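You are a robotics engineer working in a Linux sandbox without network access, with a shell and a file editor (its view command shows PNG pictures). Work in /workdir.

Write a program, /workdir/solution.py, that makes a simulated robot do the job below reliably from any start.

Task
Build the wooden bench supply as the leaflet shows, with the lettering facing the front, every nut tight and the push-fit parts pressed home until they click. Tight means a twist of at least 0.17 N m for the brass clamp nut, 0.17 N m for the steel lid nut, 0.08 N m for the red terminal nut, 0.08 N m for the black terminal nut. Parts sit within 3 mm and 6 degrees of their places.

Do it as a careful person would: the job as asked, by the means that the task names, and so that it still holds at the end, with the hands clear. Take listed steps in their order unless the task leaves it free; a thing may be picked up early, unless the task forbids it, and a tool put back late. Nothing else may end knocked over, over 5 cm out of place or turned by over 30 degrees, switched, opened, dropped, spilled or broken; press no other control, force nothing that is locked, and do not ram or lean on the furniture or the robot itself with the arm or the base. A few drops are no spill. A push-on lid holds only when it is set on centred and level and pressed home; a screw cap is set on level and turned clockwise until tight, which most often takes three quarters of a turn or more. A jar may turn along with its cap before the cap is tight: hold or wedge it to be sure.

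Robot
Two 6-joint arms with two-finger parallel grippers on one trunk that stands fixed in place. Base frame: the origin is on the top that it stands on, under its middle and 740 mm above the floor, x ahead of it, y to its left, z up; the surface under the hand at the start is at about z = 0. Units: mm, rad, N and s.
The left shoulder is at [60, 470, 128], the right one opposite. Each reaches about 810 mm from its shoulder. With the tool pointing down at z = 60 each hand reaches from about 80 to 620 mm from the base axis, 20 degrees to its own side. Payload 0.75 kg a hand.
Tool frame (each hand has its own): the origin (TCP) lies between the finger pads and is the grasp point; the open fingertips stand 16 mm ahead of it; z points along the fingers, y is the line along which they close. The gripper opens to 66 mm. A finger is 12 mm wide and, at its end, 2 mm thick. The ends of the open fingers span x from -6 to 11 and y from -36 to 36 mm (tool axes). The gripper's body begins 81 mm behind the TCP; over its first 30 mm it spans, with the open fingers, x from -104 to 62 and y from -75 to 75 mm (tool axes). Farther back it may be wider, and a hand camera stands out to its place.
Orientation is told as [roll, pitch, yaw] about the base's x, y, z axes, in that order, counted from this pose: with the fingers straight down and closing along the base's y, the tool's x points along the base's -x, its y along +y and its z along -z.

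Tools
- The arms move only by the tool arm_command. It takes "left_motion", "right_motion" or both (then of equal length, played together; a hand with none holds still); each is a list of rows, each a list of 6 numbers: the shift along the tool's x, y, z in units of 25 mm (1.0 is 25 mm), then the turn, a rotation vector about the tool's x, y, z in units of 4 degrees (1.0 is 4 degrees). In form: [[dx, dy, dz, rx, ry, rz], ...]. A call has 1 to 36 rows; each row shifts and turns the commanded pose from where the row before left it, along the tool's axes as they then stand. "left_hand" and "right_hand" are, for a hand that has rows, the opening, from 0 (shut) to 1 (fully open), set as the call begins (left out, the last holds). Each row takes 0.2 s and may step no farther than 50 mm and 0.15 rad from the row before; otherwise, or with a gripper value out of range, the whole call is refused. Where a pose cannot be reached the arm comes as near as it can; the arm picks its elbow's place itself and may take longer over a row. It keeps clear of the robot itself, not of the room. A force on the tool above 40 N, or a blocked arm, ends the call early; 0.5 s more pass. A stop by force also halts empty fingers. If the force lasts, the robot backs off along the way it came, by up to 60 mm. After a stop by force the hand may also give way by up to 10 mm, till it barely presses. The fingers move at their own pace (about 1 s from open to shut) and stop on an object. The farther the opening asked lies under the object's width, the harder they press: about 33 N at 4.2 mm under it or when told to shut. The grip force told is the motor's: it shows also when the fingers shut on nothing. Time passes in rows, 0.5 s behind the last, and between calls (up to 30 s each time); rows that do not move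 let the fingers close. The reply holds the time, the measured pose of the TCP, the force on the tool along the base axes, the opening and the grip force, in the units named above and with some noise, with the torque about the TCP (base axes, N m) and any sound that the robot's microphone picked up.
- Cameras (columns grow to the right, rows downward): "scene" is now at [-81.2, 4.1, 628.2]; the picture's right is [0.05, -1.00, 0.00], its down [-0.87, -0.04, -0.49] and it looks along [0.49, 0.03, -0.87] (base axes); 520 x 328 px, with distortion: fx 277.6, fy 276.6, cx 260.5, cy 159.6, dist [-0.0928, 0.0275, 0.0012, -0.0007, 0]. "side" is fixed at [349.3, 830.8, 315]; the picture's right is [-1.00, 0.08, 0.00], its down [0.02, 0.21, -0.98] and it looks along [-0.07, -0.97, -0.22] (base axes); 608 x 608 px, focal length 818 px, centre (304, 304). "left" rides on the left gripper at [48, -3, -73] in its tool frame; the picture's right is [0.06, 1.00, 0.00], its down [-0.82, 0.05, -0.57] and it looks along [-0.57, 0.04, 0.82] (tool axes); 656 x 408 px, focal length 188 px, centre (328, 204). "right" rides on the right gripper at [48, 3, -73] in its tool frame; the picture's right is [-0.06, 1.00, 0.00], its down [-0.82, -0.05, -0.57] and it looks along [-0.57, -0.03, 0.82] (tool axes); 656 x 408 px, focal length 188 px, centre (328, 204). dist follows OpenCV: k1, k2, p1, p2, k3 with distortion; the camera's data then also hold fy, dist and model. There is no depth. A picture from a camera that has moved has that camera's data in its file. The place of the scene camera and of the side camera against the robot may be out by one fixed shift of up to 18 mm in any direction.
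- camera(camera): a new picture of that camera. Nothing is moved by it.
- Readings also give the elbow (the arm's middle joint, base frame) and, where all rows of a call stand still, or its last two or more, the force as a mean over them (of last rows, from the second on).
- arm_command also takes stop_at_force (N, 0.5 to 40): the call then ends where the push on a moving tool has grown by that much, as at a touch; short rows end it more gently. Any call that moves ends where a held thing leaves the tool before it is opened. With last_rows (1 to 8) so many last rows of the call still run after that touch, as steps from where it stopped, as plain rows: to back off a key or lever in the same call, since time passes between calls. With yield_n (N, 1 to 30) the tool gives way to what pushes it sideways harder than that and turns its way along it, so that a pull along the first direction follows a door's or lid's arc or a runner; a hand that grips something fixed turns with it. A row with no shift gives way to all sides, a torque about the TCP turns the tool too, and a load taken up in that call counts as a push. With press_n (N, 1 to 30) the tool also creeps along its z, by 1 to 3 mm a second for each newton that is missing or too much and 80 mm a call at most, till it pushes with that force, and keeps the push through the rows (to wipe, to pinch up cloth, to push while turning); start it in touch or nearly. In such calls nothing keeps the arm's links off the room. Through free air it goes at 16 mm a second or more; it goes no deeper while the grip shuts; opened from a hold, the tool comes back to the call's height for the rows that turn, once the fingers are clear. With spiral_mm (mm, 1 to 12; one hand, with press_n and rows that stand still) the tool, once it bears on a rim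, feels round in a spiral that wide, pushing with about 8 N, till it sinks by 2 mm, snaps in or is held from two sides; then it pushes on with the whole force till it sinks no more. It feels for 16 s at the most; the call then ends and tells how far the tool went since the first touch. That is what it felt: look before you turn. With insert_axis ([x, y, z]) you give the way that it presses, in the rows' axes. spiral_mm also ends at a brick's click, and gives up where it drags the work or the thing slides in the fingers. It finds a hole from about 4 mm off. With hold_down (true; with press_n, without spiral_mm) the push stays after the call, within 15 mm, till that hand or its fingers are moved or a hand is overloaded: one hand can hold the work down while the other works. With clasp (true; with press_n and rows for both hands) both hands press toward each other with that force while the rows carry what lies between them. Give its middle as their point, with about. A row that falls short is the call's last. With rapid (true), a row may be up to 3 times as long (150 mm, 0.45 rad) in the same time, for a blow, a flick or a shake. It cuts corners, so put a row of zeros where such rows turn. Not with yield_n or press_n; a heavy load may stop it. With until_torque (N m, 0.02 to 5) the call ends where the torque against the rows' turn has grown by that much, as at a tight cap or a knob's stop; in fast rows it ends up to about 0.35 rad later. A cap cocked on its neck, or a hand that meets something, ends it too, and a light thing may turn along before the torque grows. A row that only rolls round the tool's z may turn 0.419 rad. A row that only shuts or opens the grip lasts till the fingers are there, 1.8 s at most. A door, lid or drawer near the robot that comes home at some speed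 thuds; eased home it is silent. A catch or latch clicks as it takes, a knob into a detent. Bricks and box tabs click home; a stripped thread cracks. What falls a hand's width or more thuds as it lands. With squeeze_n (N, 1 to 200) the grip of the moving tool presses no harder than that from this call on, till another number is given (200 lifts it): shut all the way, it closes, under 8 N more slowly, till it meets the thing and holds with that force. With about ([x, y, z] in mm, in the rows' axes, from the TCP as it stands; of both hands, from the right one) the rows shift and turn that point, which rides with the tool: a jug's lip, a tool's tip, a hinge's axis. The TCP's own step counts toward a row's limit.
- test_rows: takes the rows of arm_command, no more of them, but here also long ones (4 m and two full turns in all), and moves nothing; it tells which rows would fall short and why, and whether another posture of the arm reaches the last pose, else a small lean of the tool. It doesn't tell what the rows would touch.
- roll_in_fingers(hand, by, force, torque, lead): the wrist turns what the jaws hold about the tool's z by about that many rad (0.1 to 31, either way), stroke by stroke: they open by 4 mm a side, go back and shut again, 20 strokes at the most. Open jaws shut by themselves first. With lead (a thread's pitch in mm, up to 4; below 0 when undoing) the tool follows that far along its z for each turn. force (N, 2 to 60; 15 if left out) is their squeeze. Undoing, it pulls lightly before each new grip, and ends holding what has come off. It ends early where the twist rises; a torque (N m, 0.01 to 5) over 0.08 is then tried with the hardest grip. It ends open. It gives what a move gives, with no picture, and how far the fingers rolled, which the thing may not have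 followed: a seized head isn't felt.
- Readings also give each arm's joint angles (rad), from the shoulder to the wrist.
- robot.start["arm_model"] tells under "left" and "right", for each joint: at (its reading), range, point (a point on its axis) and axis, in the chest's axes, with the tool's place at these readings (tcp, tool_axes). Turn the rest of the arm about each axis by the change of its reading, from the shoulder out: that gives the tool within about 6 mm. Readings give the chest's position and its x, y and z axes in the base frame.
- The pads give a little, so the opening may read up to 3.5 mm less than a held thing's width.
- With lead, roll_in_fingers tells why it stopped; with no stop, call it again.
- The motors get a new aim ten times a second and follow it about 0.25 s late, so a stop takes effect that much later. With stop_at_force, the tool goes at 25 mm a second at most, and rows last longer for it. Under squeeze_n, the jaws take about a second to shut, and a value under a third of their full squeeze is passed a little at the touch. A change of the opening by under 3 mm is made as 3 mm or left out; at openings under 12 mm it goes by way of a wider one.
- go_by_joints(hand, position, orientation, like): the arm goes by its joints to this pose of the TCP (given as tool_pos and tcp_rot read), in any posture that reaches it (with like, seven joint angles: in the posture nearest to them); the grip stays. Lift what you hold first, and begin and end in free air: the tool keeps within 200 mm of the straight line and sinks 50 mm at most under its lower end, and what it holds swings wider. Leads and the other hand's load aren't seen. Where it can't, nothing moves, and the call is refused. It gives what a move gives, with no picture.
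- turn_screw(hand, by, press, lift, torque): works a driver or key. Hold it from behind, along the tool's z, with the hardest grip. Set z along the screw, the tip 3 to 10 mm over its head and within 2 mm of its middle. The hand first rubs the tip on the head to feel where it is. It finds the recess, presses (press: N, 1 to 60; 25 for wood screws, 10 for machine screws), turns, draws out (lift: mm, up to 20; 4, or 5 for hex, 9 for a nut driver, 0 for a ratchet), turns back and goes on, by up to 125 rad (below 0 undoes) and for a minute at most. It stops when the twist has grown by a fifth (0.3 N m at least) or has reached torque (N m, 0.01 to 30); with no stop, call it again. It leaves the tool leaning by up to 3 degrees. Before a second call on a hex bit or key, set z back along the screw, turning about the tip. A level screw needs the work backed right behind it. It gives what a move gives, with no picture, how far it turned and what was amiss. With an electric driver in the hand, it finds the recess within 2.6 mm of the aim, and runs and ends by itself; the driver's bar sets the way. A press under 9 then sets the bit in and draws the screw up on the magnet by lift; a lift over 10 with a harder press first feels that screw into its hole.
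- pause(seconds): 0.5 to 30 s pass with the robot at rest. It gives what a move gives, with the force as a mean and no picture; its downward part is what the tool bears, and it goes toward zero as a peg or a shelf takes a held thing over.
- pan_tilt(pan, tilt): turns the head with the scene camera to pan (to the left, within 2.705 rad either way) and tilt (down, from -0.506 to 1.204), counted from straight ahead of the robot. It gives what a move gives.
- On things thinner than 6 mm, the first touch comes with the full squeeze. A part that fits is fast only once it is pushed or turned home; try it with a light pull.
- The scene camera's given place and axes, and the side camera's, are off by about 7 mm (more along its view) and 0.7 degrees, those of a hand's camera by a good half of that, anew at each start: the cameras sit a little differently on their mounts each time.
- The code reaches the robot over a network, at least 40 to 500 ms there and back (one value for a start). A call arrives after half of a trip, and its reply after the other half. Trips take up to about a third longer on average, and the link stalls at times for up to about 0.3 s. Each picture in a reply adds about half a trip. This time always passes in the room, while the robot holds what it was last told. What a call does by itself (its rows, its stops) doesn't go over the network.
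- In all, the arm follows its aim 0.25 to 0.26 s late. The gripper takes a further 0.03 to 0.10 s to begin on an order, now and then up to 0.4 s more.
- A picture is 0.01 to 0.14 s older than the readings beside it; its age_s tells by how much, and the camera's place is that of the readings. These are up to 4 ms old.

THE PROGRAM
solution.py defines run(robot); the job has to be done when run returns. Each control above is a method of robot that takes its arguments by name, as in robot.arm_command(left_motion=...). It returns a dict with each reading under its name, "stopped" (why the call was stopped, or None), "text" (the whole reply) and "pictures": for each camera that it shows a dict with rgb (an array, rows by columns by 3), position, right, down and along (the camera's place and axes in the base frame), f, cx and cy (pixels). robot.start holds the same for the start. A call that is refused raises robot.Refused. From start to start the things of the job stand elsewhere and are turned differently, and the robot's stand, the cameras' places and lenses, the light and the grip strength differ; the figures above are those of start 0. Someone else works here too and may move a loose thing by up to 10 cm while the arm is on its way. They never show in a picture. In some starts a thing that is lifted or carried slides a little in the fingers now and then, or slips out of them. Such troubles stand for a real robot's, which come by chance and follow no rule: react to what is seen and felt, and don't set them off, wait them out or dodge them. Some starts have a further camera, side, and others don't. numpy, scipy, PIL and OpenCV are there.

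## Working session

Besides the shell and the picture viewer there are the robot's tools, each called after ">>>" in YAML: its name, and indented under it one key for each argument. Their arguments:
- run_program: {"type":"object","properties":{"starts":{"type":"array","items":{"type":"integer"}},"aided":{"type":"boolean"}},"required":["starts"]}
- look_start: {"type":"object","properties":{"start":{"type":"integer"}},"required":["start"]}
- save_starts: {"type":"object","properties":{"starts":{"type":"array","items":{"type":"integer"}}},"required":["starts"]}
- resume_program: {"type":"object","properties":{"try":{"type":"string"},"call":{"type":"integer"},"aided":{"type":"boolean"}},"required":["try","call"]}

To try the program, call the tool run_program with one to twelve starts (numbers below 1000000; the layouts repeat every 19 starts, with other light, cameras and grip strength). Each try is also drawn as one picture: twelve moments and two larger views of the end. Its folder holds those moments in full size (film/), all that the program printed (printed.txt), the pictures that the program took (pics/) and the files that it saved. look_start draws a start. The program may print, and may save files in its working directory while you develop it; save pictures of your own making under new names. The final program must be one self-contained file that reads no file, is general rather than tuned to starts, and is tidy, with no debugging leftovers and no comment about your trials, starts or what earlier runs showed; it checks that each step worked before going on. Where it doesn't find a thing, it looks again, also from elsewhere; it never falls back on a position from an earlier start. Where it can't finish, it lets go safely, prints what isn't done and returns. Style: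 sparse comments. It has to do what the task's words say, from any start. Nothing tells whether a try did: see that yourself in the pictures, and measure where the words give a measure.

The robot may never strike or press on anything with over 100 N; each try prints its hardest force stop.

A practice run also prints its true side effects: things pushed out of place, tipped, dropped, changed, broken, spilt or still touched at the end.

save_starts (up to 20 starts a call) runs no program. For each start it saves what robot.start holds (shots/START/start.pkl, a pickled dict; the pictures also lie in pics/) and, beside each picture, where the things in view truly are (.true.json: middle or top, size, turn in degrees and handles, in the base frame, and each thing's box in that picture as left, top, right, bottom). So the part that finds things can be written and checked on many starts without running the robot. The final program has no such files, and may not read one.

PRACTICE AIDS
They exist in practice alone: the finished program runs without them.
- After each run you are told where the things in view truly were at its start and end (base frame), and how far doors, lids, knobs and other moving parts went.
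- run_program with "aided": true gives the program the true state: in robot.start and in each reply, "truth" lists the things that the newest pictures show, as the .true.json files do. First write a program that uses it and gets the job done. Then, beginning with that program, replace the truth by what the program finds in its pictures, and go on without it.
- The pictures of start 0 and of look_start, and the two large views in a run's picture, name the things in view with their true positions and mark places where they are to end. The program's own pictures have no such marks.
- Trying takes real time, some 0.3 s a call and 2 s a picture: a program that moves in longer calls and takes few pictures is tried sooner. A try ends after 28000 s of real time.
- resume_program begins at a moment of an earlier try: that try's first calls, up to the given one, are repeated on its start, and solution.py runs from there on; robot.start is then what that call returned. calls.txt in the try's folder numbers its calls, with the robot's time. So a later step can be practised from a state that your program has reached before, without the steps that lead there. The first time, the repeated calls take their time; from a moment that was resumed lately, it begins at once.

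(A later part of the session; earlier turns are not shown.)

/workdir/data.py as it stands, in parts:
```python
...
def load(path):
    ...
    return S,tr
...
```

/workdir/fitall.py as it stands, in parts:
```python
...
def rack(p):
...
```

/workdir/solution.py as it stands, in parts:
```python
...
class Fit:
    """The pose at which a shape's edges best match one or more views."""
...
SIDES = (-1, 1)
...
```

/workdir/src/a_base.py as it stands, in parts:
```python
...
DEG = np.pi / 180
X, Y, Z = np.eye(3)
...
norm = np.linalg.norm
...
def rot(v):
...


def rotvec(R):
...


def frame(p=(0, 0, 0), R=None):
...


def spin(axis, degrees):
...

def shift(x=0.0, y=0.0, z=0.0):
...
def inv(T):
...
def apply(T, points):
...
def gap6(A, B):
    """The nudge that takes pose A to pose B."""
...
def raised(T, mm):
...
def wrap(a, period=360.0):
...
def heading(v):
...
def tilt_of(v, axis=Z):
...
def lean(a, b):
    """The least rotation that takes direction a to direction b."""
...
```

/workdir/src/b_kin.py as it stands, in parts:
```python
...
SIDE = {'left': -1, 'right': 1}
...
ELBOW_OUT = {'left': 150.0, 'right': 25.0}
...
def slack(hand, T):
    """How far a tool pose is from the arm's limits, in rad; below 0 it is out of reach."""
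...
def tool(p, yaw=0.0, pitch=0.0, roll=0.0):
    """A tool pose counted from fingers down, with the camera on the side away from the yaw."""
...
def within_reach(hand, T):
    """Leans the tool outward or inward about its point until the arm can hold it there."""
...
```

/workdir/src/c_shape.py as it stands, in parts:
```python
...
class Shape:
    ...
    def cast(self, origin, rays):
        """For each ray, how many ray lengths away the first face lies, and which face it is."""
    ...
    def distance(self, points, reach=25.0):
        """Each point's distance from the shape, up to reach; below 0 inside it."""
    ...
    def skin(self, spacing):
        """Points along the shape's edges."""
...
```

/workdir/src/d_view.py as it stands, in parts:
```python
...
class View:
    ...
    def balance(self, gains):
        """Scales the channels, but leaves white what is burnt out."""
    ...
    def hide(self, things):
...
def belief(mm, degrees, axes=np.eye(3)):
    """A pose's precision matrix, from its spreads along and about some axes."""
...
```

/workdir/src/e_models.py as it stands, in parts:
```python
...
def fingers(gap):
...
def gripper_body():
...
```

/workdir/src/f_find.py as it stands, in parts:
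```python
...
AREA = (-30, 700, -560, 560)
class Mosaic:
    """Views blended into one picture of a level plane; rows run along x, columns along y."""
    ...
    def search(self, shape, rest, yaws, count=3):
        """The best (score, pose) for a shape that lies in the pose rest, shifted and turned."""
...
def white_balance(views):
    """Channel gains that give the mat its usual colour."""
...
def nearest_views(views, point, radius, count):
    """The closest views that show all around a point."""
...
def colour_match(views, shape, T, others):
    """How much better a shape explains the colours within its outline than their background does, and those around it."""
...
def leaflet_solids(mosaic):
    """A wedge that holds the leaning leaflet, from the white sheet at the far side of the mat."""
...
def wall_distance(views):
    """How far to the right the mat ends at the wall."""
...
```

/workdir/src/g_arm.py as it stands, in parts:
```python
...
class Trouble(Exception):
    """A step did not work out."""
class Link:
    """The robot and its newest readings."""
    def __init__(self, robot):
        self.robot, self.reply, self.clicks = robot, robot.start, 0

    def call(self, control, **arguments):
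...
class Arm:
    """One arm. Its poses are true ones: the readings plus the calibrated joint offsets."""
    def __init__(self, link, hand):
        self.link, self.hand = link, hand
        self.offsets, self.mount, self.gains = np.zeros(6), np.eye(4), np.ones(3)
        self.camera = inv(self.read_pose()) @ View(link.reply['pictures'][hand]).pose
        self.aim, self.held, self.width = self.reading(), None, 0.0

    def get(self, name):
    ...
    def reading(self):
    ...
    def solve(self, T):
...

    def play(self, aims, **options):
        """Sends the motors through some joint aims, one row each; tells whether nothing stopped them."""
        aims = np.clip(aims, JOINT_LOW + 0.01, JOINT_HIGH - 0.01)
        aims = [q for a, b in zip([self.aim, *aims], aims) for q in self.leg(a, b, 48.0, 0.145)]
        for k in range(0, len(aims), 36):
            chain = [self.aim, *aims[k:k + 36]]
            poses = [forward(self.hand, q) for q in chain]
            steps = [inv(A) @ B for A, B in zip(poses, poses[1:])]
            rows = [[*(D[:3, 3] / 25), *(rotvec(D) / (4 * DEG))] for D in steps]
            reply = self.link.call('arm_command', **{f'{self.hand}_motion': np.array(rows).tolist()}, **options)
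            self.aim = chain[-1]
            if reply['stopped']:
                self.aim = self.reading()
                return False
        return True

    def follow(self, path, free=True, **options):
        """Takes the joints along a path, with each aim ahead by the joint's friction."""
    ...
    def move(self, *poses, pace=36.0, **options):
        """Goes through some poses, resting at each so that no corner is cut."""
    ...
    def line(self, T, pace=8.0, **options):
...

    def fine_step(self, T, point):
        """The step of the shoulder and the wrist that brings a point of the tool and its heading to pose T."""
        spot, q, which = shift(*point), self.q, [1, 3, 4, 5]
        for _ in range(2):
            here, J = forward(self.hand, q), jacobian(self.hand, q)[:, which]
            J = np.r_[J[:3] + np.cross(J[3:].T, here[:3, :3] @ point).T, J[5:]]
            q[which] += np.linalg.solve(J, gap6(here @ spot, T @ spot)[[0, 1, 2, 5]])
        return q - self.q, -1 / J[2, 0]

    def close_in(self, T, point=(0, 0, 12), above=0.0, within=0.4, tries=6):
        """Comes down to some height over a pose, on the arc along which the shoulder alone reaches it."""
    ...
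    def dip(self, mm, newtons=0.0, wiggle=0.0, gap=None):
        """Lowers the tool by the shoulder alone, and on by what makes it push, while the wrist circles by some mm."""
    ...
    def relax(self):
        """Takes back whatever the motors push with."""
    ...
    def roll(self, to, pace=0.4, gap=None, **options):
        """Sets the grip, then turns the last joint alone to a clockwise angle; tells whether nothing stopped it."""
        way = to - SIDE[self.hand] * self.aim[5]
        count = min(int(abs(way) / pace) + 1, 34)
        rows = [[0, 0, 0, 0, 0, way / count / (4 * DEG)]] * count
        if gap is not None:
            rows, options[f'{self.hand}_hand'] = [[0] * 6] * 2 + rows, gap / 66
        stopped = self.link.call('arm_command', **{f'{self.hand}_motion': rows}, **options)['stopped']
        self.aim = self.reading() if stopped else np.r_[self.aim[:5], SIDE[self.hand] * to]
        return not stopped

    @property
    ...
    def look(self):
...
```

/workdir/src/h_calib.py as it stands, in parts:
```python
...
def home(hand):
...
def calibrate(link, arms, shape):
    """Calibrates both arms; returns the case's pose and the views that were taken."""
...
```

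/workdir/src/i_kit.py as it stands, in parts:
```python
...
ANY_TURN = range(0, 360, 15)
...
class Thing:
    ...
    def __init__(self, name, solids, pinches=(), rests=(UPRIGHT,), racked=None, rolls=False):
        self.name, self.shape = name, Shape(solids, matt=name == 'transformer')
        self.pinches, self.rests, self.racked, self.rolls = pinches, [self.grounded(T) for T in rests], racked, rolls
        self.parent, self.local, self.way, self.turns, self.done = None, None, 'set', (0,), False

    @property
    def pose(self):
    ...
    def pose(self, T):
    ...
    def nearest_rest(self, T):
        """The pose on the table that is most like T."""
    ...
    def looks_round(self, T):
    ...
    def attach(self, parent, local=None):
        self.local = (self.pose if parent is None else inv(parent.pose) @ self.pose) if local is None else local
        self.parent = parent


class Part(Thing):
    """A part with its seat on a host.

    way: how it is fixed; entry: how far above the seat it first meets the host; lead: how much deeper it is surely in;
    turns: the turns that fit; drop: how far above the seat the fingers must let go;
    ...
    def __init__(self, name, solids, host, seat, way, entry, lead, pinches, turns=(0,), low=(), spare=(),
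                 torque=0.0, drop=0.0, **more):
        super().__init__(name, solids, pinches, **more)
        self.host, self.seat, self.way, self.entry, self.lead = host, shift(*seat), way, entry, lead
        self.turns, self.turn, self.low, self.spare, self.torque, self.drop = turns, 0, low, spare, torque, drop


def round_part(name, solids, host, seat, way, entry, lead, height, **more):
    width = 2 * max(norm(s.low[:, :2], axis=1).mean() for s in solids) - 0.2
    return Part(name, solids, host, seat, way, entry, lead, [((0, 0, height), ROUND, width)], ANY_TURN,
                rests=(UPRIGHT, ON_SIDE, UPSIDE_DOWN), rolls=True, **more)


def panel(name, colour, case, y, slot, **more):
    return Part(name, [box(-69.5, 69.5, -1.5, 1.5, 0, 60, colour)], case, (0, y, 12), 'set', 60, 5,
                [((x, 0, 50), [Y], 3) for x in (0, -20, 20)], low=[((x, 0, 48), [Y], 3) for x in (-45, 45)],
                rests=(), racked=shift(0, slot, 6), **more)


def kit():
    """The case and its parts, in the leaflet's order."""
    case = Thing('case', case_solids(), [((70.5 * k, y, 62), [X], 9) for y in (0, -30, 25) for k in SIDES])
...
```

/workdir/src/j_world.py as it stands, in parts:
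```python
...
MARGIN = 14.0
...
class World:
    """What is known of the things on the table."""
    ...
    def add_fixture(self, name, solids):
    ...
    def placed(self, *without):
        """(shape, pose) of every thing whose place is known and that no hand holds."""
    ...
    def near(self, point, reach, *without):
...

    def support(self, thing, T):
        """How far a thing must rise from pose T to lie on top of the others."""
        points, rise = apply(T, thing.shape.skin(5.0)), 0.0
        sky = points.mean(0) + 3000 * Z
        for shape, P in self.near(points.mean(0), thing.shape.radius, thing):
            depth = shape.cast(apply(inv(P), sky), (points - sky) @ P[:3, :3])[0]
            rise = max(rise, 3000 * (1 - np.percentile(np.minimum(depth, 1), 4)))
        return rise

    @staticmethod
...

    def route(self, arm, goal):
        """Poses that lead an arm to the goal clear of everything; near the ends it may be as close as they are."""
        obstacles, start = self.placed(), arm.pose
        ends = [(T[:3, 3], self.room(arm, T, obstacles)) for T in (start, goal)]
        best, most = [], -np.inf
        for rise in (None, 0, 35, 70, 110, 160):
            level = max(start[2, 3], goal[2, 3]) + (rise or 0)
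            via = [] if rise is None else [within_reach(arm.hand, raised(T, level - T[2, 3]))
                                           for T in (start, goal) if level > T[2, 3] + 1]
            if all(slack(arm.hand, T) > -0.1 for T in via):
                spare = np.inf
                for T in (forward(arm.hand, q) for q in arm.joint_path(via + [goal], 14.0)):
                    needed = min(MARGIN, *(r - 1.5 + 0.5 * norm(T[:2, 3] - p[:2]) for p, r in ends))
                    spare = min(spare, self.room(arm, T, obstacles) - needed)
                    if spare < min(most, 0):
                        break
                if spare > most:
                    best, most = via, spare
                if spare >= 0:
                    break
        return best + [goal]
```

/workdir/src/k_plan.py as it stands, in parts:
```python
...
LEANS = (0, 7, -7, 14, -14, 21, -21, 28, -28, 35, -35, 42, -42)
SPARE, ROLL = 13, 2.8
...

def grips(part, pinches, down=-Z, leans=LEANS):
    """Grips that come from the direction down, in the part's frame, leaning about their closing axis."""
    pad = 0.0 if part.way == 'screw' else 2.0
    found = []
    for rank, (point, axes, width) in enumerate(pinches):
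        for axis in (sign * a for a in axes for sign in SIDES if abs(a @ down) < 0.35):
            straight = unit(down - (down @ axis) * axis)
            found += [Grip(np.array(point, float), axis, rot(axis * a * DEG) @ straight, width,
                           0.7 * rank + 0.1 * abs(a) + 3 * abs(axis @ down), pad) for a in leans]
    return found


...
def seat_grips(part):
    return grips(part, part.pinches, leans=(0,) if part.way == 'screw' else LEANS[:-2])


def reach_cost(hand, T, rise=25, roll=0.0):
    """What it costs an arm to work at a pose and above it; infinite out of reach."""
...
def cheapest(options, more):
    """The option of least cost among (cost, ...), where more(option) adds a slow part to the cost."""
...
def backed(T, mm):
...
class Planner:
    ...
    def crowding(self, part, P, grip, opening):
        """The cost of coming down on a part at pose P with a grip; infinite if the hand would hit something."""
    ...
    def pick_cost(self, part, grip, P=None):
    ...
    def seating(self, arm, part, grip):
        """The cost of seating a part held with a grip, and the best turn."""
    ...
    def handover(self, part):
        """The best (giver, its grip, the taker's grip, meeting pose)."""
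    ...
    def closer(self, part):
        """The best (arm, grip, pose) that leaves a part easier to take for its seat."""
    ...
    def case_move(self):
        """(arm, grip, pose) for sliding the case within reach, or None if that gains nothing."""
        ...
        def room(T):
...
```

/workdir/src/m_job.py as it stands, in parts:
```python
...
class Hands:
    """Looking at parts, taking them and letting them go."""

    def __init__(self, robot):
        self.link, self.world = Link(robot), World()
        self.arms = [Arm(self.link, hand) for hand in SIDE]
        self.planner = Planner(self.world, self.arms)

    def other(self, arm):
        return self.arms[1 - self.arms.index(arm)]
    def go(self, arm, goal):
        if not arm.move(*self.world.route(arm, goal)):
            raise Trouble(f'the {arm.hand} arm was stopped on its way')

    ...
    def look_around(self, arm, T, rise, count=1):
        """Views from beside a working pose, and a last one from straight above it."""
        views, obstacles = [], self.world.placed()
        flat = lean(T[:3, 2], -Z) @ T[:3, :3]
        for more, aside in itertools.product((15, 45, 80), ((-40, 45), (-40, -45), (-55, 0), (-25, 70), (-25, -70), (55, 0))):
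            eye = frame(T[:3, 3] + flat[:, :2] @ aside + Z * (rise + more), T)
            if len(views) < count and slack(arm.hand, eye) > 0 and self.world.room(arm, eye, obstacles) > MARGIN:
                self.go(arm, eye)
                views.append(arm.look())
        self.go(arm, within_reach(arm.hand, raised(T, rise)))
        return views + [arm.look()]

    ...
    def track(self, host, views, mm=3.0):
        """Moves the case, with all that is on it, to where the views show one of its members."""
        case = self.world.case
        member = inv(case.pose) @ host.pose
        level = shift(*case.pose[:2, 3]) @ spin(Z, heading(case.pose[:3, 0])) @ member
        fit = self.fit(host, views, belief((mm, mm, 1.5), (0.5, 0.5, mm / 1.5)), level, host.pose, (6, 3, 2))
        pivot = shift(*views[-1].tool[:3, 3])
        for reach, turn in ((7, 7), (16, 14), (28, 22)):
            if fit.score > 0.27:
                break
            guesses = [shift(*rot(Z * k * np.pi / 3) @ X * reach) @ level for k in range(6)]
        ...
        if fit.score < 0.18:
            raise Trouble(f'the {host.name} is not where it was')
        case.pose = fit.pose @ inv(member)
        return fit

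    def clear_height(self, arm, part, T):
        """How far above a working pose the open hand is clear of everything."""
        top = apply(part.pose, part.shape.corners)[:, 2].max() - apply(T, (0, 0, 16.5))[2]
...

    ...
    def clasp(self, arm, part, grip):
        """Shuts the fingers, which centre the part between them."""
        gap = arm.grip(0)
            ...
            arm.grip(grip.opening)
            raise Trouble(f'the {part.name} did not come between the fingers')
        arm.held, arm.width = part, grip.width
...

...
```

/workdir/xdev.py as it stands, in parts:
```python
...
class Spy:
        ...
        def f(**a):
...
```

```bash
cd /workdir && grep -h -i "left the\|leaves\|slip" runs/*/log.txt | cut -c1-220 | sort | uniq -c | sort -rn | head; grep -h -i "click\|sound\|thud" runs/*/log.txt | cut -c1-160 | sed 's/[0-9.]\+/N/g' | sort | uniq -c | sort -rn | head; grep -h "^stopped\|^note\|^row" runs/*/log.txt | sed 's/[0-9.]\+/N/g' | cut -c1-200 | sort | uniq -c | sort -rn | head -20; tail -22 runs/027_start7/log.txt; python3 - <<'E'
import json
for t in json.load(open('/workdir/shots/7/pics/000_scene.true.json'))['things'][:4]: print(t)
E
```

```text
      1 stopped in row 8 (right hand): the held thing left the tool; the commanded pose is now the measured one
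      1 stopped in row 7 (left hand): the held thing left the tool; the commanded pose is now the measured one
      1 stopped in row 6 (left hand): the held thing left the tool; the commanded pose is now the measured one
     11 stopped in row N (right hand): the torque grew by the amount asked; the commanded pose is now the measured one
      6 stopped in row N (right hand): the arm was blocked (upper arm on something outside); the commanded pose is now the measured one
      5 stopped in row N (right hand): the arm was blocked; the commanded pose is now the measured one
      3 stopped: the jaws are shut, and hold nothing
      2 stopped: the arm has no room for the strokes
      2 stopped in row N (right hand): the force on the tool passed its limit at N N (the readings are from after the stop); the commanded pose is now the measured one
      2 stopped in row N (left hand): the held thing left the tool; the commanded pose is now the measured one
      1 stopped: the grip shut on nothing
      1 stopped in row N (right hand): the held thing left the tool; the commanded pose is now the measured one
#387 arm_command {'right_motion': 7}
time_s: 682.8
left_tool_pos: [198.0, 388.6, 230.3]
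left_tcp_rot: [-0.004, -0.025, -0.646]
left_ft_force: [0.5, 0.0, 0.0]
left_wrist_torque: [-0.01, -0.01, -0.01]
left_finger_gap: 11.9
left_grip_force: 0.0
left_joint angles: [0.524, -0.682, 0.0, 2.147, 0.007, 1.653, -0.124]
left_elbow: [-63.9, 541.1, 398.2]
right_tool_pos: [337.9, -67.1, 117.9]
right_tcp_rot: [0.004, 0.024, 1.513]
right_ft_force: [-3.4, -4.1, -1.0]
right_wrist_torque: [0.12, -0.11, 0.08]
right_finger_gap: 11.3
right_grip_force: 32.3
right_joint angles: [0.97, 0.504, 0.0, 1.213, -0.01, 1.447, -0.543]
right_elbow: [171.0, -307.0, 362.1]
right joints allow a turn about the tool's z of: [3.491, -2.443]
chest position: [-0.1, -0.0, 128.0]
chest axes: [[1.0, 0.0, 0.0], [0.0, 1.0, 0.0], [0.0, 0.0, 1.0]]
head pan, tilt: [0.0, 1.0]
{'name': 'plywood supply case', 'centre': [301.0, -66.0, 46.0], 'size': [150.0, 170.0, 92.0], 'yaw': -89.0, 'tilt': 0, 'foot_top_z': [0.0, 92.0], 'box': [186, 138, 252, 208]}
{'name': 'ring transformer', 'centre': [153.0, 69.0, 15.0], 'size': [57.0, 56.0, 30.0], 'yaw': -88.0, 'tilt': 0, 'foot_top_z': [0.0, 30.0], 'box': [180, 223, 204, 246]}
{'name': 'steel clamp disc', 'centre': [245.0, 185.0, 18.0], 'size': [44.0, 42.0, 4.0], 'yaw': -87.0, 'tilt': 0, 'foot_top_z': [16.0, 20.0], 'box': [137, 214, 152, 229]}
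{'name': 'green regulator board', 'centre': [130.0, 174.0, 8.0], 'size': [104.0, 42.0, 16.0], 'yaw': -130.0, 'tilt': 0, 'foot_top_z': [0.0, 16.0], 'box': [137, 246, 179, 273]}
```

```bash
cd /workdir && for f in $(grep -l "left the tool" runs/*/log.txt); do echo == $f; grep -B1 -A18 "left the tool" $f | grep -E "^#|stopped|finger_gap|time_s" | cut -c1-150; done | head -50; cat runs/027_start7/notes.txt | tail -30; tail -5 runs/028_start19/printed.txt | cut -c1-600; sed -n 1,12p runs/027_start7/calls.txt | cut -c1-150
```

```text
== runs/018_start7/log.txt
stopped in row 7 (left hand): the held thing left the tool; the commanded pose is now the measured one
#126 arm_command {'left_motion': 1, 'left_hand': 0.7906338899196043}
time_s: 204.0
left_finger_gap: 52.5
right_finger_gap: 64.7
== runs/019_start7/log.txt
stopped in row 6 (left hand): the held thing left the tool; the commanded pose is now the measured one
#119 arm_command {'left_motion': 1, 'left_hand': 0.7906338899196043}
time_s: 214.5
left_finger_gap: 52.5
right_finger_gap: 65.2
== runs/025_start7/log.txt
stopped in row 8 (right hand): the held thing left the tool; the commanded pose is now the measured one
#326 arm_command {'right_motion': 6}
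time_s: 503.9
left_finger_gap: 52.2
right_finger_gap: 0.0
     roll 2.79 lag 0.011 tw 0.13 [ 1.3 -0.4  2.6] [-2. -3.  5.] 22.0 
     roll -2.79 lag -0.011 tw -0.07  [1. 4. 0.] 31.9 
   track case 0.50 [-0.4  0.2  0.  -0.   0.1 -0. ]
     roll 2.79 lag 0.010 tw 0.09 [-0.1 -0.3  1.3] [-3. -5.  6.] 22.3 
     roll -2.78 lag -0.016 tw -0.06  [0. 2. 0.] 31.3 
   track case 0.51 [ 0.1 -0.3 -0.2  0.   0.   0.1]
     roll 2.80 lag 0.002 tw 0.13 [ 1.3 -0.   0.2] [-3. -3. 10.] 22.6 
     roll -2.79 lag -0.015 tw -0.05  [-2. -2. -0.] 31.6 
   track case 0.49 [-0.2 -0.   0.2 -0.   0.  -0.1]
     roll -2.80 lag 0.005 tw -0.08  [-1. -0.  0.] 31.0 
   track case 0.52 [ 0.2  0.4 -0.1  0.  -0.  -0.1]
   hold 0.26 [ 0.4 -0.1  0.1 -0.1 -0.2 -0.1]
   hold 0.21 [ 0.1 -0.1 -0.4 -0.2 -0.  -0.3]
   track case 0.31 [-0.2  0.5 -0.  -0.   0.2 -0.1]
   hold 0.23 [ 0.   0.7 -0.4 -2.4 -0.1  0.6]
   track case 0.24 [ 0.3 -0.8 -0.   0.5 -0.2  0. ]
   hold 0.61 [ 0.7 -0.3  0.4 -0.1 -0.6 -0.1]
   hold 0.71 [ 0.1  0.1  0.1 -0.  -0.6  0.1]
   track case 0.46 [ 0.8  0.8 -0.6 -0.3  0.  -0.1]
   hold 0.72 [-0.   0.  -0.   0.1  0.1  0.1]
   track case 0.59 [ 0.  -0.2  0.2 -0.1 -0.3 -0.3]
   hold 0.56 [-0.  -0.2 -0.1 -0.3  1.2 -0.2]
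   hold 0.65 [ 0.2 -0.1  0.6 -0.6 -2.   0.4]
   track case 0.42 [ 1.1  1.   1.7 -0.   0.4 -1.3]
   hold 0.70 [ 0.1  0.   0.4  0.  -1.8  0.3]
   track case 0.37 [ 0.  -0.2 -0.1  0.1  0.6  0.1]
   hold 0.44 [-0.  -0.6  0.3  0.7 -0.   0.2]
   hold 0.45 [-0.  -0.  -0.  -0.1 -0.1 -0. ]
   track case 0.51 [ 0.3 -0.3 -1.6 -0.  -0.5  0.4]
   hold 0.43 [-0.1  0.   0.  -0.  -0.  -0.1]
38 [1.1 2.8 0.  0.  0.  0.3] cpu 8
1 2.8 s arm_command
2 3.0 s camera
3 5.7 s arm_command
4 5.8 s camera
5 7.3 s pan_tilt
6 7.4 s camera
7 9.5 s arm_command
8 9.6 s camera
9 11.0 s arm_command
10 11.1 s camera
11 12.5 s arm_command
12 12.7 s camera
```

```bash
cd /workdir && cp -r src src_ctx5 && git --version >/dev/null 2>&1 && (git init -q . 2>/dev/null; printf 'runs\nshots\nv\npics\n__pycache__\nstart0\n' > .gitignore; git add -A >/dev/null; git -c user.name=me -c user.email=a@b commit -qm ctx5; echo git ok)
python3 - <<'E'
import re
def sub(path, old, new, count=1):
    s=open(path).read(); assert old in s,(path,old); open(path,'w').write(s.replace(old,new,count))
# ---- arm
sub('src/g_arm.py','''        self.robot, self.reply, self.clicks = robot, robot.start, 0
''','''        self.robot, self.reply, self.clicks = robot, robot.start, 0
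''')
sub('src/g_arm.py','''    def play(self, aims, **options):''','''    def send(self, rows, aim, **options):
        """One call of the arm; tells whether nothing stopped it, and raises Trouble if the held part is gone."""
        stopped = self.link.call('arm_command', **{f'{self.hand}_motion': np.array(rows).tolist()}, **options)['stopped']
        self.aim = self.reading() if stopped else aim
        if self.held and self.get('finger_gap') < max(0.8 * self.width - 3, 0.5):
            part, self.held = self.held, None
            part.lose()
            raise Trouble(f'the {part.name} slipped out of the fingers')
        return not stopped

    def play(self, aims, **options):''')
sub('src/g_arm.py','''            rows = [[*(D[:3, 3] / 25), *(rotvec(D) / (4 * DEG))] for D in steps]
            reply = self.link.call('arm_command', **{f'{self.hand}_motion': np.array(rows).tolist()}, **options)
            self.aim = chain[-1]
            if reply['stopped']:
                self.aim = self.reading()
                return False
''','''            if not self.send([[*(D[:3, 3] / 25), *(rotvec(D) / (4 * DEG))] for D in steps], chain[-1], **options):
                return False
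''')
sub('src/g_arm.py','''        stopped = self.link.call('arm_command', **{f'{self.hand}_motion': rows}, **options)['stopped']
        self.aim = self.reading() if stopped else np.r_[self.aim[:5], SIDE[self.hand] * to]
        return not stopped
''','''        return self.send(rows, np.r_[self.aim[:5], SIDE[self.hand] * to], **options)
''')
sub('src/g_arm.py','''    def fine_step(self, T, point):''','''    def settle(self, T, within=0.9):
        for _ in range(4):
            if norm(gap6(self.pose @ shift(z=12), T @ shift(z=12))[:3]) > within:
                self.follow([self.solve(T)])

    def fine_step(self, T, point):''')
# ---- kit
sub('src/i_kit.py','''        self.parent, self.local, self.way, self.turns, self.done = None, None, 'set', (0,), False
''','''        self.parent, self.local, self.last_seen = None, None, None
        self.way, self.turns, self.done = 'set', (0,), False
''')
sub('src/i_kit.py','''        self.parent = parent

''','''        self.parent = parent

    def lose(self):
        self.last_seen = self.pose
        self.parent, self.local = None, None

''')
sub('src/i_kit.py','''        self.turns, self.turn, self.low, self.spare, self.torque, self.drop = turns, 0, low, spare, torque, drop
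''','''        self.turns, self.turn, self.low, self.spare, self.torque, self.drop = turns, 0, low, spare, torque, drop
        self.fast = False

    @property
    def seated(self):
        return self.host.pose @ self.seat @ spin(Z, self.turn)

    @property
    def height(self):
        return (inv(self.seated) @ self.pose)[2, 3]

    def misfit(self, T):
        """How far a pose is beside the seat, above it, and turned from it in degrees."""
        D = inv(self.seated) @ T
        turned = 0 if self.turns is ANY_TURN else min(abs(wrap(heading(D[:3, 0]) + self.turn - a)) for a in self.turns)
        return norm(D[:2, 3]), D[2, 3], max(tilt_of(D[:3, 2]), turned)
''')
# ---- world
sub('src/j_world.py','''    def support(self, thing, T):
        """How far a thing must rise from pose T to lie on top of the others."""
        points, rise = apply(T, thing.shape.skin(5.0)), 0.0
        sky = points.mean(0) + 3000 * Z
        for shape, P in self.near(points.mean(0), thing.shape.radius, thing):
            depth = shape.cast(apply(inv(P), sky), (points - sky) @ P[:3, :3])[0]
            rise = max(rise, 3000 * (1 - np.percentile(np.minimum(depth, 1), 4)))
        return rise
''','''    def loose(self, near, reach):
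        """The other parts that lie about within reach of a thing, the nearest first."""
        gaps = [(p.shape.distance(apply(inv(p.pose) @ near.pose, near.shape.skin(5.0)), reach).min(), p)
                for p in self.parts if p is not near and p.local is not None and p.parent is None]
        return [p for gap, p in sorted(gaps, key=lambda g: g[0]) if gap < reach]

    @staticmethod
    def rise(thing, T, shape, P):
        """How far a thing must rise from pose T to lie on top of a shape at pose P."""
        points = apply(T, thing.shape.skin(5.0))
        sky = points.mean(0) + 3000 * Z
        depth = shape.cast(apply(inv(P), sky), (points - sky) @ P[:3, :3])[0]
        return 3000 * (1 - np.percentile(np.minimum(depth, 1), 4))

    def support(self, thing, T):
        others = self.near(apply(T, thing.shape.middle), thing.shape.radius, thing)
        return max((self.rise(thing, T, shape, P) for shape, P in others), default=0.0)

    def covers(self, part):
        """The loose parts that lie on a part."""
        return [p for p in self.loose(part, 8.0)
                if p.middle[2] > part.middle[2] + 2 and self.rise(part, part.pose, p.shape, p.pose) > 0]
''')
sub('src/j_world.py','''    def route(self, arm, goal):
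        """Poses that lead an arm to the goal clear of everything; near the ends it may be as close as they are."""
        obstacles, start = self.placed(), arm.pose
''','''    def route(self, arm, goal, more=()):
        """Poses that lead an arm to the goal clear of everything; near the ends it may be as close as they are."""
        obstacles, start = [*self.placed(), *more], arm.pose
''')
# ---- planner
sub('src/k_plan.py','''def grips(part, pinches, down=-Z, leans=LEANS):
    """Grips that come from the direction down, in the part's frame, leaning about their closing axis."""
    pad = 0.0 if part.way == 'screw' else 2.0
''','''def grips(part, pinches, down=-Z, leans=LEANS, pad=2.0):
    """Grips that come from the direction down, in the part's frame, leaning about their closing axis."""
''')
sub('src/k_plan.py','''    return grips(part, part.pinches, leans=(0,) if part.way == 'screw' else LEANS[:-2])
''','''    return grips(part, part.pinches, leans=(0,), pad=0.0) if part.way == 'screw' else grips(part, part.pinches, leans=LEANS[:-2])


def press_grips(part):
    """Poses of the nearly shut fingertips just over the top of a part."""
    (x, y, _), axes, width = part.pinches[0]
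    x, y = (0, 0) if part.way == 'push' else (x, y)
    top = 100 - part.shape.cast(np.array([x, y + 1e-3, 100.0]), -Z[None])[0][0]
    return grips(part, [((x, y, top + 8), axes if width > 6 else [X], 5)], leans=LEANS[:7], pad=3.8)
''')
E
cat > src/j_zfind.py <<'E'
# ---------------------------------------------------------------- finding things

FOUND = 0.3


def best(options):
    return max(options, key=lambda option: option[0])


class Finder:
    """Finds things in calibrated views, given what the world already knows."""

    def __init__(self, world, views, area=AREA):
        self.world, self.views, self.area = world, views, area
        self.mosaics, self.masked = {}, views

    def mask(self, *without):
        """Leaves the known things out of the search, but for those on which others may lie."""
        self.mosaics, self.masked = {}, [copy.copy(view) for view in self.views]
        for view in self.masked:
            view.hide([(fingers(view.gap), view.tool), *self.world.placed(*without)])

    def mosaic(self, level):
        if level not in self.mosaics:
            self.mosaics[level] = Mosaic(self.masked, level, self.area)
        return self.mosaics[level]

    def judge(self, thing, guess, mm=6.0, tilt=3.0):
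        """Fits a thing near a guessed pose; returns a score and the pose."""
        middle = apply(guess, thing.shape.middle)
        views = nearest_views(self.views, middle, 0.7 * thing.shape.radius, 4)
        if not views:
            return 0.0, guess
        others = self.world.near(middle, thing.shape.radius + 60, thing)
        prior = belief((mm, mm, 2), (tilt, tilt, 0.1 if thing.looks_round(guess) else 10))
        span = int(np.clip(1.1 * mm * views[0].f / norm(views[0].pose[:3, 3] - middle), 6, 10))
        fit = Fit(thing.shape, views, guess, prior, others, (span, span // 2, 2), spacing=max(1.5, thing.shape.radius / 30))
        inside, around = colour_match(views, thing.shape, fit.pose, others)
        return (fit.score + inside) / 2 * around, fit.pose

    def settle(self, thing, T, turns=(0,), steps=(0 * Z,)):
        """The best fit among poses like T that are turned and shifted, lying on the table or on what is there."""
        middle = apply(T, thing.shape.middle)
        guesses = [shift(*middle + step) @ spin(Z, turn) @ shift(*-middle) @ T for turn in turns for step in steps]
        return best(self.judge(thing, raised(guess, z)) for guess in guesses for z in {0.0, self.world.support(thing, guess)})

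    def polish(self, thing, score, T):
        """Looks for a better fit close to a rough one."""
        if not thing.rests or tilt_of(thing.nearest_rest(T)[2, :3], T[2, :3]) > 40:
            return best([(score, T), *(self.judge(thing, shift(*d) @ T) for d in 3 * np.array([X, -X, Y, -Y]))])
        if not thing.looks_round(T):
            turns = (12, -12, 90, -90, 180) if thing.shape.radius < 35 else (4, -4, 180)
            score, T = best([(score, T), self.settle(thing, thing.nearest_rest(T), turns)])
        return best([(score, T), self.settle(thing, thing.nearest_rest(T), (0,), 3 * np.array([X, -X, Y, -Y]))])

    def candidates(self, thing, rests, floor=0):
        """Some (score, pose) at which a thing may lie."""
        found = []
        if thing.racked is not None and self.world.rack.local is not None:
            score, T = self.judge(thing, self.world.rack.pose @ thing.racked)
            found.append((1.3 * score, T))
        for rest in rests:
            yaws = (0,) if thing.looks_round(rest) else range(0, 360, 6 if thing.shape.radius > 45 else 15)
            level = floor + min(round(apply(rest, thing.shape.middle)[2] / 6) * 6, 12)
            spots = self.mosaic(level).search(thing.shape, rest, yaws, 9 if len(yaws) == 1 else 4)
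            found += [self.settle(thing, T, (0, 180)[:len(yaws)]) for score, T in spots if score > 0.3 * spots[0][0]]
        return found

    def assign(self, options):
        """Gives each thing the best of its (score, thing, pose) that no likelier one claims."""
        taken = []
        for score, thing, T in sorted(options, key=lambda o: -o[0]):
            middle = apply(T, thing.shape.middle)
            if score > 0.6 * FOUND and thing not in taken and all(norm((middle - t.middle)[:2]) > 16 for t in taken):
                score, T = self.polish(thing, score, T)
                if score > FOUND:
                    thing.attach(None, T)
                    taken.append(thing)

    def find_all(self):
        """Finds whatever is still missing in the way it usually lies, the large things first."""
        world = self.world
        for things in ([world.rack], *([p for p in world.parts if p.shape.radius > r] for r in (100, 50, 28, 0))):
            things = [t for t in things if t.local is None]
            if things:
                self.mask(world.rack)
                self.assign([(score, t, T) for t in things for score, T in self.candidates(t, t.rests[:1])])

    def find(self, part):
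        """Finds a part that may lie in any way, on the table or on the work."""
        self.mask(self.world.rack)
        found = self.candidates(part, part.rests)
        if part.last_seen is not None:
            found += [self.judge(part, part.last_seen)]
            found += [self.judge(part, raised(part.seated, z)) for z in np.arange(0, part.entry + 1, 4)]
        if max((score for score, _ in found), default=0) < 1.5 * FOUND:
            self.mosaics, self.masked = {}, self.views
            found += self.candidates(part, part.rests, 76 if self.world.part('lid').done else 18)
        self.assign([(score, part, T) for score, T in found])
E
git mv -k src/m_job.py src/m_old.txt 2>/dev/null || mv src/m_job.py src/m_old.txt; mv src/m_old.txt m_old.txt
cat > src/l_hands.py <<'E'
# ---------------------------------------------------------------- handling parts

SURVEY = [(150, 60, 0), (300, 60, 0), (430, 60, 0), (430, 220, 0), (430, 380, 0), (290, 380, 0), (290, 220, 0),
          (150, 220, 0), (200, 330, 90), (160, 160, 150)]
SLIDES = [(0, 3, 0), (0, 7, 0), (0, -4, 0), (4, 0, 0), (-4, 0, 0), (0, 1, 10), (0, 1, -10), (0, 2, 22), (0, 2, -22)]


class Hands:
    """Looking at parts, taking them and letting them go."""

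    def __init__(self, robot):
        self.link, self.world = Link(robot), World()
        self.arms = [Arm(self.link, hand) for hand in SIDE]
        self.planner = Planner(self.world, self.arms)

    def other(self, arm):
        return self.arms[1 - self.arms.index(arm)]

    def go(self, arm, goal):
        other = self.other(arm)
        if not arm.move(*self.world.route(arm, goal, [(fingers(round(other.gap)), other.pose), (gripper_body(), other.pose)])):
            raise Trouble(f'the {arm.hand} arm was stopped on its way')

    def park(self, arm):
        if norm(gap6(arm.pose, home(arm.hand))[:3]) > 30:
            self.go(arm, home(arm.hand))

    def views_from(self, arm, places):
        """Views from high over some (x, y, yaw)."""
        views = []
        self.park(self.other(arm))
        arm.grip(66)
        for x, y, yaw in places:
            T = within_reach(arm.hand, tool((x, y, 165), yaw, -10))
            if slack(arm.hand, T) > 0 and self.world.room(arm, T, self.world.placed()) > MARGIN:
                self.go(arm, T)
                views.append(arm.look())
        return views

    def survey(self):
        return [view for arm in self.arms for s in [SIDE[arm.hand]]
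                for view in self.views_from(arm, [(x, -s * y, s * yaw) for x, y, yaw in SURVEY])]

    def find(self, part):
        """Looks for a part near where it was last, then all over the table."""
        if part.last_seen is not None:
            x, y = apply(part.last_seen, part.shape.middle)[:2]
            arm = self.arms[int(y < 0)]
            places = [(np.clip(x + dx, 130, 440), np.clip(y + dy, -400, 400), 0) for dx, dy in ((-60, 70), (-60, -70), (50, -70), (50, 70), (0, 0))]
            Finder(self.world, self.views_from(arm, places), (x - 190, x + 190, y - 190, y + 190)).find(part)
        if part.local is None:
            Finder(self.world, self.survey()).find(part)
        if part.local is None:
            raise Trouble(f'the {part.name} was not found')

    def look_around(self, arm, T, rise, count=1):
        """Views from beside a working pose, and a last one from straight above it."""
        views, obstacles = [], self.world.placed()
        flat = lean(T[:3, 2], -Z) @ T[:3, :3]
        for more, aside in itertools.product((15, 45, 80), ((-40, 45), (-40, -45), (-55, 0), (-25, 70), (-25, -70), (55, 0))):
            eye = frame(T[:3, 3] + flat[:, :2] @ aside + Z * (rise + more), T)
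            if len(views) < count and slack(arm.hand, eye) > 0 and self.world.room(arm, eye, obstacles) > MARGIN:
                self.go(arm, eye)
                views.append(arm.look())
        self.go(arm, within_reach(arm.hand, raised(T, rise)))
        return views + [arm.look()]

    def fit(self, thing, views, prior, anchor, guess=None, spans=(8, 4, 2)):
        others = self.world.near(apply(anchor, thing.shape.middle), thing.shape.radius + 80, thing)
        return Fit(thing.shape, views, anchor if guess is None else guess, prior, others, spans, anchor)

    def measure(self, part, views):
        """Refines the poses of a loose part and its neighbours; tells whether it is still there."""
        finder = Finder(self.world, views)
        for neighbour in self.world.loose(part, 35.0):
            score, T = finder.judge(neighbour, neighbour.pose)
            if score > FOUND:
                neighbour.pose = T
        score, T = finder.polish(part, *finder.judge(part, part.pose))
        if score > 0.8 * FOUND:
            part.pose = T
        return score > 0.8 * FOUND

    def track(self, host, views, mm=3.0, search=True):
        """Moves the case, with all that is on it, to where the views show one of its members."""
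        case = self.world.case
        member = inv(case.pose) @ host.pose
        level = shift(*case.pose[:2, 3]) @ spin(Z, heading(case.pose[:3, 0])) @ member
        fit = self.fit(host, views, belief((mm, mm, 1.5), (0.5, 0.5, mm / 1.5)), level, host.pose, (6, 3, 2))
        pivot = shift(*views[-1].tool[:3, 3])
        for reach, turn in ((7, 7), (16, 14), (28, 22)):
            if fit.score > 0.27 or not search:
                break
            guesses = [shift(*rot(Z * k * np.pi / 3) @ X * reach) @ level for k in range(6)]
            guesses += [pivot @ spin(Z, turn * k) @ inv(pivot) @ level for k in SIDES]
            prior = belief((20, 20, 1.5), (0.5, 0.5, 15))
            fit = max(fit, *(self.fit(host, views, prior, g, g, (16, 10, 6, 3, 2)) for g in guesses), key=lambda f: f.score)
        if fit.score > 0.18:
            case.pose = fit.pose @ inv(member)
        elif search:
            raise Trouble(f'the {host.name} is not where it was')
        return fit

    def clear_height(self, arm, part, T):
        """How far above a working pose the open hand is clear of everything."""
        top, obstacles = part.top - apply(T, (0, 0, 16.5))[2], self.world.placed()
        return next((h for h in top + np.arange(20, 80, 10) if self.world.room(arm, raised(T, h), obstacles) > 7), top + 80)

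    def approach(self, arm, part, grip):
        """Brings the open hand over a grip and returns the views on the way."""
        self.park(self.other(arm))
        arm.grip(66)
        T = part.pose @ grip.pose
        return self.look_around(arm, T, self.clear_height(arm, part, T))

    def fetch(self, part, arm, grip):
        """Lifts a loose part; tells whether it lay as it should for this grip."""
        cost = self.planner.pick_cost(part, grip)
        if not self.measure(part, self.approach(arm, part, grip)):
            part.lose()
            return False
        if self.planner.pick_cost(part, grip) > cost + 2 or reach_cost(arm.hand, part.pose @ grip.pose) == np.inf:
            return False
        self.pick(arm, part, grip)
        arm.line(raised(arm.pose, 25), 5.0)
        self.check_hold(arm, arm.look())
        return True

    def pick(self, arm, part, grip):
        T = part.pose @ grip.pose
        arm.grip(grip.opening)
        arm.line(raised(T, max(part.top - apply(T, (0, 0, 16.5))[2] + 5, 9)), 6.0)
        arm.line(raised(T, 8), 4.0)
        arm.close_in(T, within=0.6, tries=4)
        self.clasp(arm, part, grip)

    def clasp(self, arm, part, grip):
        """Shuts the fingers, which centre the part between them."""
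        gap = arm.grip(0)
        if not max(grip.width - 4.5, 0.5) < gap < grip.width + 2.5:
            arm.grip(grip.opening)
            raise Trouble(f'the {part.name} did not come between the fingers')
        arm.held, arm.width, arm.hold = part, grip.width, grip
        part.attach(arm)
        point = apply(part.local, grip.point)
        squared = frame(point * (1, 0, 1), lean(part.local[:3, :3] @ grip.pose[:3, 1], Y))
        part.local = squared @ shift(*-point) @ part.local

    def check_hold(self, arm, view):
        """Refines how a part lies in the fingers, where it may have slid."""
        part, prior = arm.held, belief((1.5, 0.25, 1.0), (0.6, 2.5, 0.6), view.tool)
        fit = Fit(part.shape, [view], view.tool @ part.local, prior)
        slides = [view.tool @ shift(x, 0, 12 + z) @ spin(Y, turn) @ shift(z=-12) @ part.local for x, z, turn in SLIDES]
        other = max((Fit(part.shape, [view], T, prior) for T in slides), key=lambda f: f.score)
        fit = other if other.score > 1.15 * fit.score + 0.02 else fit
        part.local = inv(view.tool) @ fit.pose
        view.hide([(fingers(view.gap), view.tool), (part.shape, fit.pose)])
        return fit

    def release(self, arm, parent=None, spare=9):
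        part = arm.held
        arm.relax()
        part.attach(parent)
        arm.held = None
        arm.grip(arm.width + spare)

    def put_down(self, arm, Q):
        part = arm.held
        self.go(arm, raised(Q @ inv(part.local), 30))
        self.check_hold(arm, arm.look())
        T = Q @ inv(part.local)
        arm.line(raised(T, 10), 4.0)
        arm.close_in(T, apply(part.local, part.shape.middle), 2.0, 1.5, 3)
        arm.dip(5, 2)
        self.release(arm)
        part.pose = part.nearest_rest(part.pose)
        arm.line(raised(arm.pose, 30), 6.0)

    def hand_over(self, giver, given, taken, H):
        part, taker = giver.held, self.other(giver)
        self.go(giver, H @ inv(part.local))
        self.check_hold(giver, giver.look())
        taker.grip(taken.opening)
        self.go(taker, backed(part.pose @ taken.pose, 50))
        P, hand = part.pose, [(fingers(round(giver.gap)), giver.pose)]
        for back in (20, 0):
            view = taker.look()
            fit = max((Fit(part.shape, [view], shift(*d) @ P, belief(3, 1.5), hand, anchor=P)
                       for d in 4 * np.array([0 * X, X, -X, Y, -Y, Z, -Z])), key=lambda f: f.score)
            P = fit.pose
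            taker.line(backed(P @ taken.pose, back), 4.0)
        taker.settle(P @ taken.pose)
        held = part.local
        part.pose = P
        try:
            self.clasp(taker, part, taken)
        except Trouble:
            part.local = held
            taker.line(backed(taker.pose, 50), 6.0)
            raise
        giver.held = None
        giver.relax()
        giver.grip(given.opening)
        giver.line(backed(giver.pose, 50), 6.0)
        self.park(giver)
        self.check_hold(taker, taker.look())

    def take(self, part):
        """Gets a part into a hand with a grip that can seat it, by way of the other hand or the table if need be."""
        planner = self.planner
        for _ in range(8):
            if part.local is None:
                self.find(part)
            blockers = self.world.covers(part)
            direct = not blockers and planner.direct(part)[1]
            if direct:
                if self.fetch(part, *direct):
                    return
                continue
            passing = not blockers and part.low and planner.handover(part)[1]
            if passing:
                if self.fetch(part, *passing[:2]):
                    return self.hand_over(*passing)
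                continue
            moved, plan = part, not blockers and part.rests and planner.closer(part)[1]
            for blocker in blockers or self.world.loose(part, 40.0):
                if not plan and blocker.rests:
                    moved, plan = blocker, planner.aside(blocker)[1]
            if not plan:
                part.lose()
                raise Trouble(f'no grip was found for the {part.name}')
            if self.fetch(moved, *plan[:2]):
                self.put_down(plan[0], plan[2])
        raise Trouble(f'the {part.name} could not be taken')

    def slide_case(self):
        """Draws the case closer if its nuts would be out of easy reach."""
        case, plan = self.world.case, self.planner.case_move()
        if plan:
            arm, grip, goal = plan
            self.track(case, self.approach(arm, case, grip))
            self.pick(arm, case, grip)
            arm.line(goal @ inv(case.local), 3.0, free=False)
            self.release(arm)
            arm.line(raised(arm.pose, 50), 6.0)
            arm.grip(66)
            self.track(case, [arm.look()], 5.0)
E
cat > src/m_seat.py <<'E'
# ---------------------------------------------------------------- seating and fixing parts

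PROBES = [(0, 0), (0, 0), (1.5, 0), (-1.5, 0), (0, 1.5), (0, -1.5)]
PITCH, STROKES = 1.0, 30


class Assembly(Hands):
    """Bringing a held part onto its seat and fixing it there."""

    def observe(self, arm):
        view = arm.look()
        self.check_hold(arm, view)
        self.track(arm.held.host, [view], 1.5, search=False)

    @staticmethod
    def seat_pose(arm):
        """The tool's pose at which the held part sits on its seat."""
        return arm.held.seated @ inv(arm.held.local)

    def present(self, arm):
        part = arm.held
        self.park(self.other(arm))
        part.turn, = self.planner.seating(arm, part, arm.hold)[1] or (part.turn,)
        views = self.look_around(arm, self.seat_pose(arm), part.entry + 16)
        for view in views:
            self.check_hold(arm, view)
        self.track(part.host, views)

    def engage(self, arm):
        """Feels the held part into the mouth of its seat."""
        part = arm.held
        inside = part.entry - part.lead
        for probe in PROBES:
            if part.height > part.entry + 12:
                arm.line(raised(self.seat_pose(arm), part.entry + 9), 4.0)
            arm.close_in(shift(*probe, part.entry) @ self.seat_pose(arm), part.local[:3, 3], 3.0, 0.6, 4)
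            for newtons, wiggle in ((2, 0), (4, 0), (5, 1.2), (7, 2.2)):
                arm.dip(np.clip(part.height - inside, 1, 9), newtons, wiggle)
                if part.height < inside:
                    break
            self.observe(arm)
            if part.height < inside:
                return
            arm.dip(-5)
        raise Trouble(f'the {part.name} would not go in')

    def lower(self, arm):
        """Takes an engaged part down its guide, and eases it on where it sticks."""
        part, stalls = arm.held, iter(((2, 0), (5, 1.2), (8, 2)))
        while part.height > part.drop + 7:
            before = part.height
            arm.line(raised(self.seat_pose(arm), max(before - 10, part.drop + 4)), 3.0, free=False)
            if before - part.height < 3:
                effort = next(stalls, None)
                if effort is None:
                    return
                arm.dip(5, *effort)
        for effort in ((2, 0), (5, 0), (6, 1.2), (9, 2)):
            if part.height > part.drop + 1.0:
                arm.dip(min(part.height - part.drop, 5), *effort)

    def push(self, arm, part, travel):
        """Pushes harder and harder until the part clicks."""
        clicks = self.link.clicks
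        for newtons, wiggle in ((5, 0), (10, 0), (15, 0.7), (22, 0), (28, 0.7), (33, 0)):
            if self.link.clicks == clicks:
                arm.dip(np.clip(travel(), 0, 2 if newtons > 5 else 8), newtons, wiggle)
        part.fast |= self.link.clicks > clicks

    def insert(self, arm):
        part, clicks = arm.held, self.link.clicks
        self.present(arm)
        self.engage(arm)
        part.fast = self.link.clicks > clicks
        if part.way == 'screw':
            return self.screw(arm, part)
        if part.way == 'set':
            self.lower(arm)
        elif not part.fast:
            self.push(arm, part, lambda: part.height)
        self.release(arm, part.host)
        part.pose = raised(part.seated, 0 if part.fast or part.drop else max(part.height, 0))
        arm.line(raised(arm.pose, 30), 6.0)

    def press(self, part):
        """Presses a part down with the fingertips."""
        options = [(g.cost + reach_cost(arm.hand, part.pose @ g.pose), arm, g) for arm in self.arms for g in press_grips(part)]
        plan = cheapest(options, lambda arm, g: self.planner.crowding(part, part.pose, g, g.width))[1]
        if plan:
            arm, grip = plan
            self.track(part.host, self.approach(arm, part, grip))
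            arm.grip(grip.width)
            arm.line(raised(part.pose @ grip.pose, 8), 6.0)
            arm.close_in(part.pose @ grip.pose, within=0.8, tries=3)
            bottom = (part.seated @ grip.pose)[2, 3] - 3.5
            if part.way == 'push':
                self.push(arm, part, lambda: arm.pose[2, 3] - bottom)
            else:
                for newtons in (0, 2, 5, 10):
                    arm.dip(np.clip(arm.pose[2, 3] - bottom, 0, 6), newtons)
            arm.relax()
            arm.line(raised(arm.pose, 30), 6.0)

    def inspect(self, arm, part):
        """Sees how a part lies on its host; returns its misfit."""
        arm.grip(66)
        views = [arm.look()]
        self.track(part.host, views, 2.0, search=False)
        prior = belief((1.5, 1.5, 3), (2, 2, 0.1 if part.turns is ANY_TURN else 2))
        guesses = [raised(part.seated, z) for z in {0, 3, 7, round(part.height)}]
        fit = max((self.fit(part, views, prior, g, spans=(6, 3, 2)) for g in guesses), key=lambda f: f.score)
        part.pose = fit.pose
        return fit

    def nut_height(self, arm, nut):
        """Looks at a nut that stands free on its stud."""
        view = arm.look()
        self.track(nut.host, [view], 2.0)
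        guesses = [raised(nut.pose, dz) for dz in (0, 2, -2)]
        fits = [self.fit(nut, [view], belief((0.4, 0.4, 2.5), 0.3), nut.pose, g, (4, 2)) for g in guesses]
        nut.pose = max(fits, key=lambda f: f.score).pose
        height = nut.height
        nut.pose = raised(nut.seated, max(height, 0))
        return height

    def screw(self, arm, nut):
        """Runs an engaged nut down stroke by stroke, until it twice resists on its seat."""
        height, grip, resisted = nut.height, arm.hold, 0
        askew = gap6(inv(grip.pose), nut.local)
        centred = norm(askew[:2]) < 1.3 and tilt_of(nut.pose[:3, 2], -arm.pose[:3, 2]) < 4
        for _ in range(STROKES):
            start = arm.rolled
            tight = centred and self.stroke(arm, nut, height)
            height -= PITCH * (arm.rolled - start) / (2 * np.pi)
            nut.attach(nut.host, raised(nut.seat, max(height, 0)))
            arm.held, centred = None, True
            arm.relax()
            arm.roll(-ROLL, gap=grip.width + 8)
            height = self.nut_height(arm, nut)
            resisted = resisted + 1 if tight and height < 1.2 else 0
            if resisted == 2:
                nut.fast = True
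                return arm.line(raised(arm.pose, 30), 6.0)
            self.regrip(arm, nut, grip)
        raise Trouble(f'the {nut.name} did not come tight')

    def regrip(self, arm, nut, grip):
        T = nut.pose @ grip.pose
        T = T @ spin(Z, heading(T[:3, :3].T @ arm.pose[:3, 0]))
        if norm(gap6(arm.pose @ shift(z=12), T @ shift(z=12))[:3] * (1, 1, 0.5)) > 0.9 or tilt_of(T[:3, 2], arm.pose[:3, 2]) > 2:
            arm.close_in(T, within=0.5, tries=3)
        arm.held = nut
        nut.attach(arm)

    def stroke(self, arm, nut, height):
        """Turns a nut, slowly where it may meet its seat; tells whether it bore its torque with a margin."""
        limit = {'until_torque': 1.1 * nut.torque + 0.03}
        quick = min(arm.rolled + (height - 0.7) / PITCH * 2 * np.pi, ROLL)
        arm.dip(0.5, 5, gap=0)
        free = quick < arm.rolled + 0.3 or arm.roll(quick, 0.2, **limit)
        while free and arm.rolled < ROLL - 0.1:
            free = arm.roll(min(arm.rolled + 2, ROLL), 0.06, **limit)
        if not free and 'torque' in self.link.reply['stopped']:
            arm.dip(0, 7)
            return arm.roll(arm.rolled + 0.14, 0.05)
        return False
E
cat > src/n_job.py <<'E'
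# ---------------------------------------------------------------- the job


class Job(Assembly):
    def prepare(self):
        world = self.world
        world.case.pose, views = calibrate(self.link, self.arms, world.case.shape)
        views += self.survey()
        for arm in self.arms:
            own = [view for view in views if view.arm is arm]
            gains = white_balance(own)
            arm.gains = arm.gains * gains
            for view in own:
                view.balance(gains)
        ELBOW_OUT['right'] = max(ELBOW_OUT['right'], wall_distance(views) - 560)
        world.add_fixture('leaflet', leaflet_solids(Mosaic(views, 0)))
        Finder(world, views).find_all()

    def install(self, part):
        self.take(part)
        arm = part.parent
        self.insert(arm)
        if part.way == 'push' and not part.fast:
            self.inspect(arm, part)
            self.press(part)
        self.inspect(arm, part)
        part.attach(part.host, part.seat @ spin(Z, part.turn))
        part.done = True
E
sed -i 's/self.aim, self.held, self.width = self.reading(), None, 0.0/self.aim, self.held, self.hold, self.width = self.reading(), None, None, 0.0/' src/g_arm.py
python3 -c "
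import dev; print('ok')"
```

```text
ok
```

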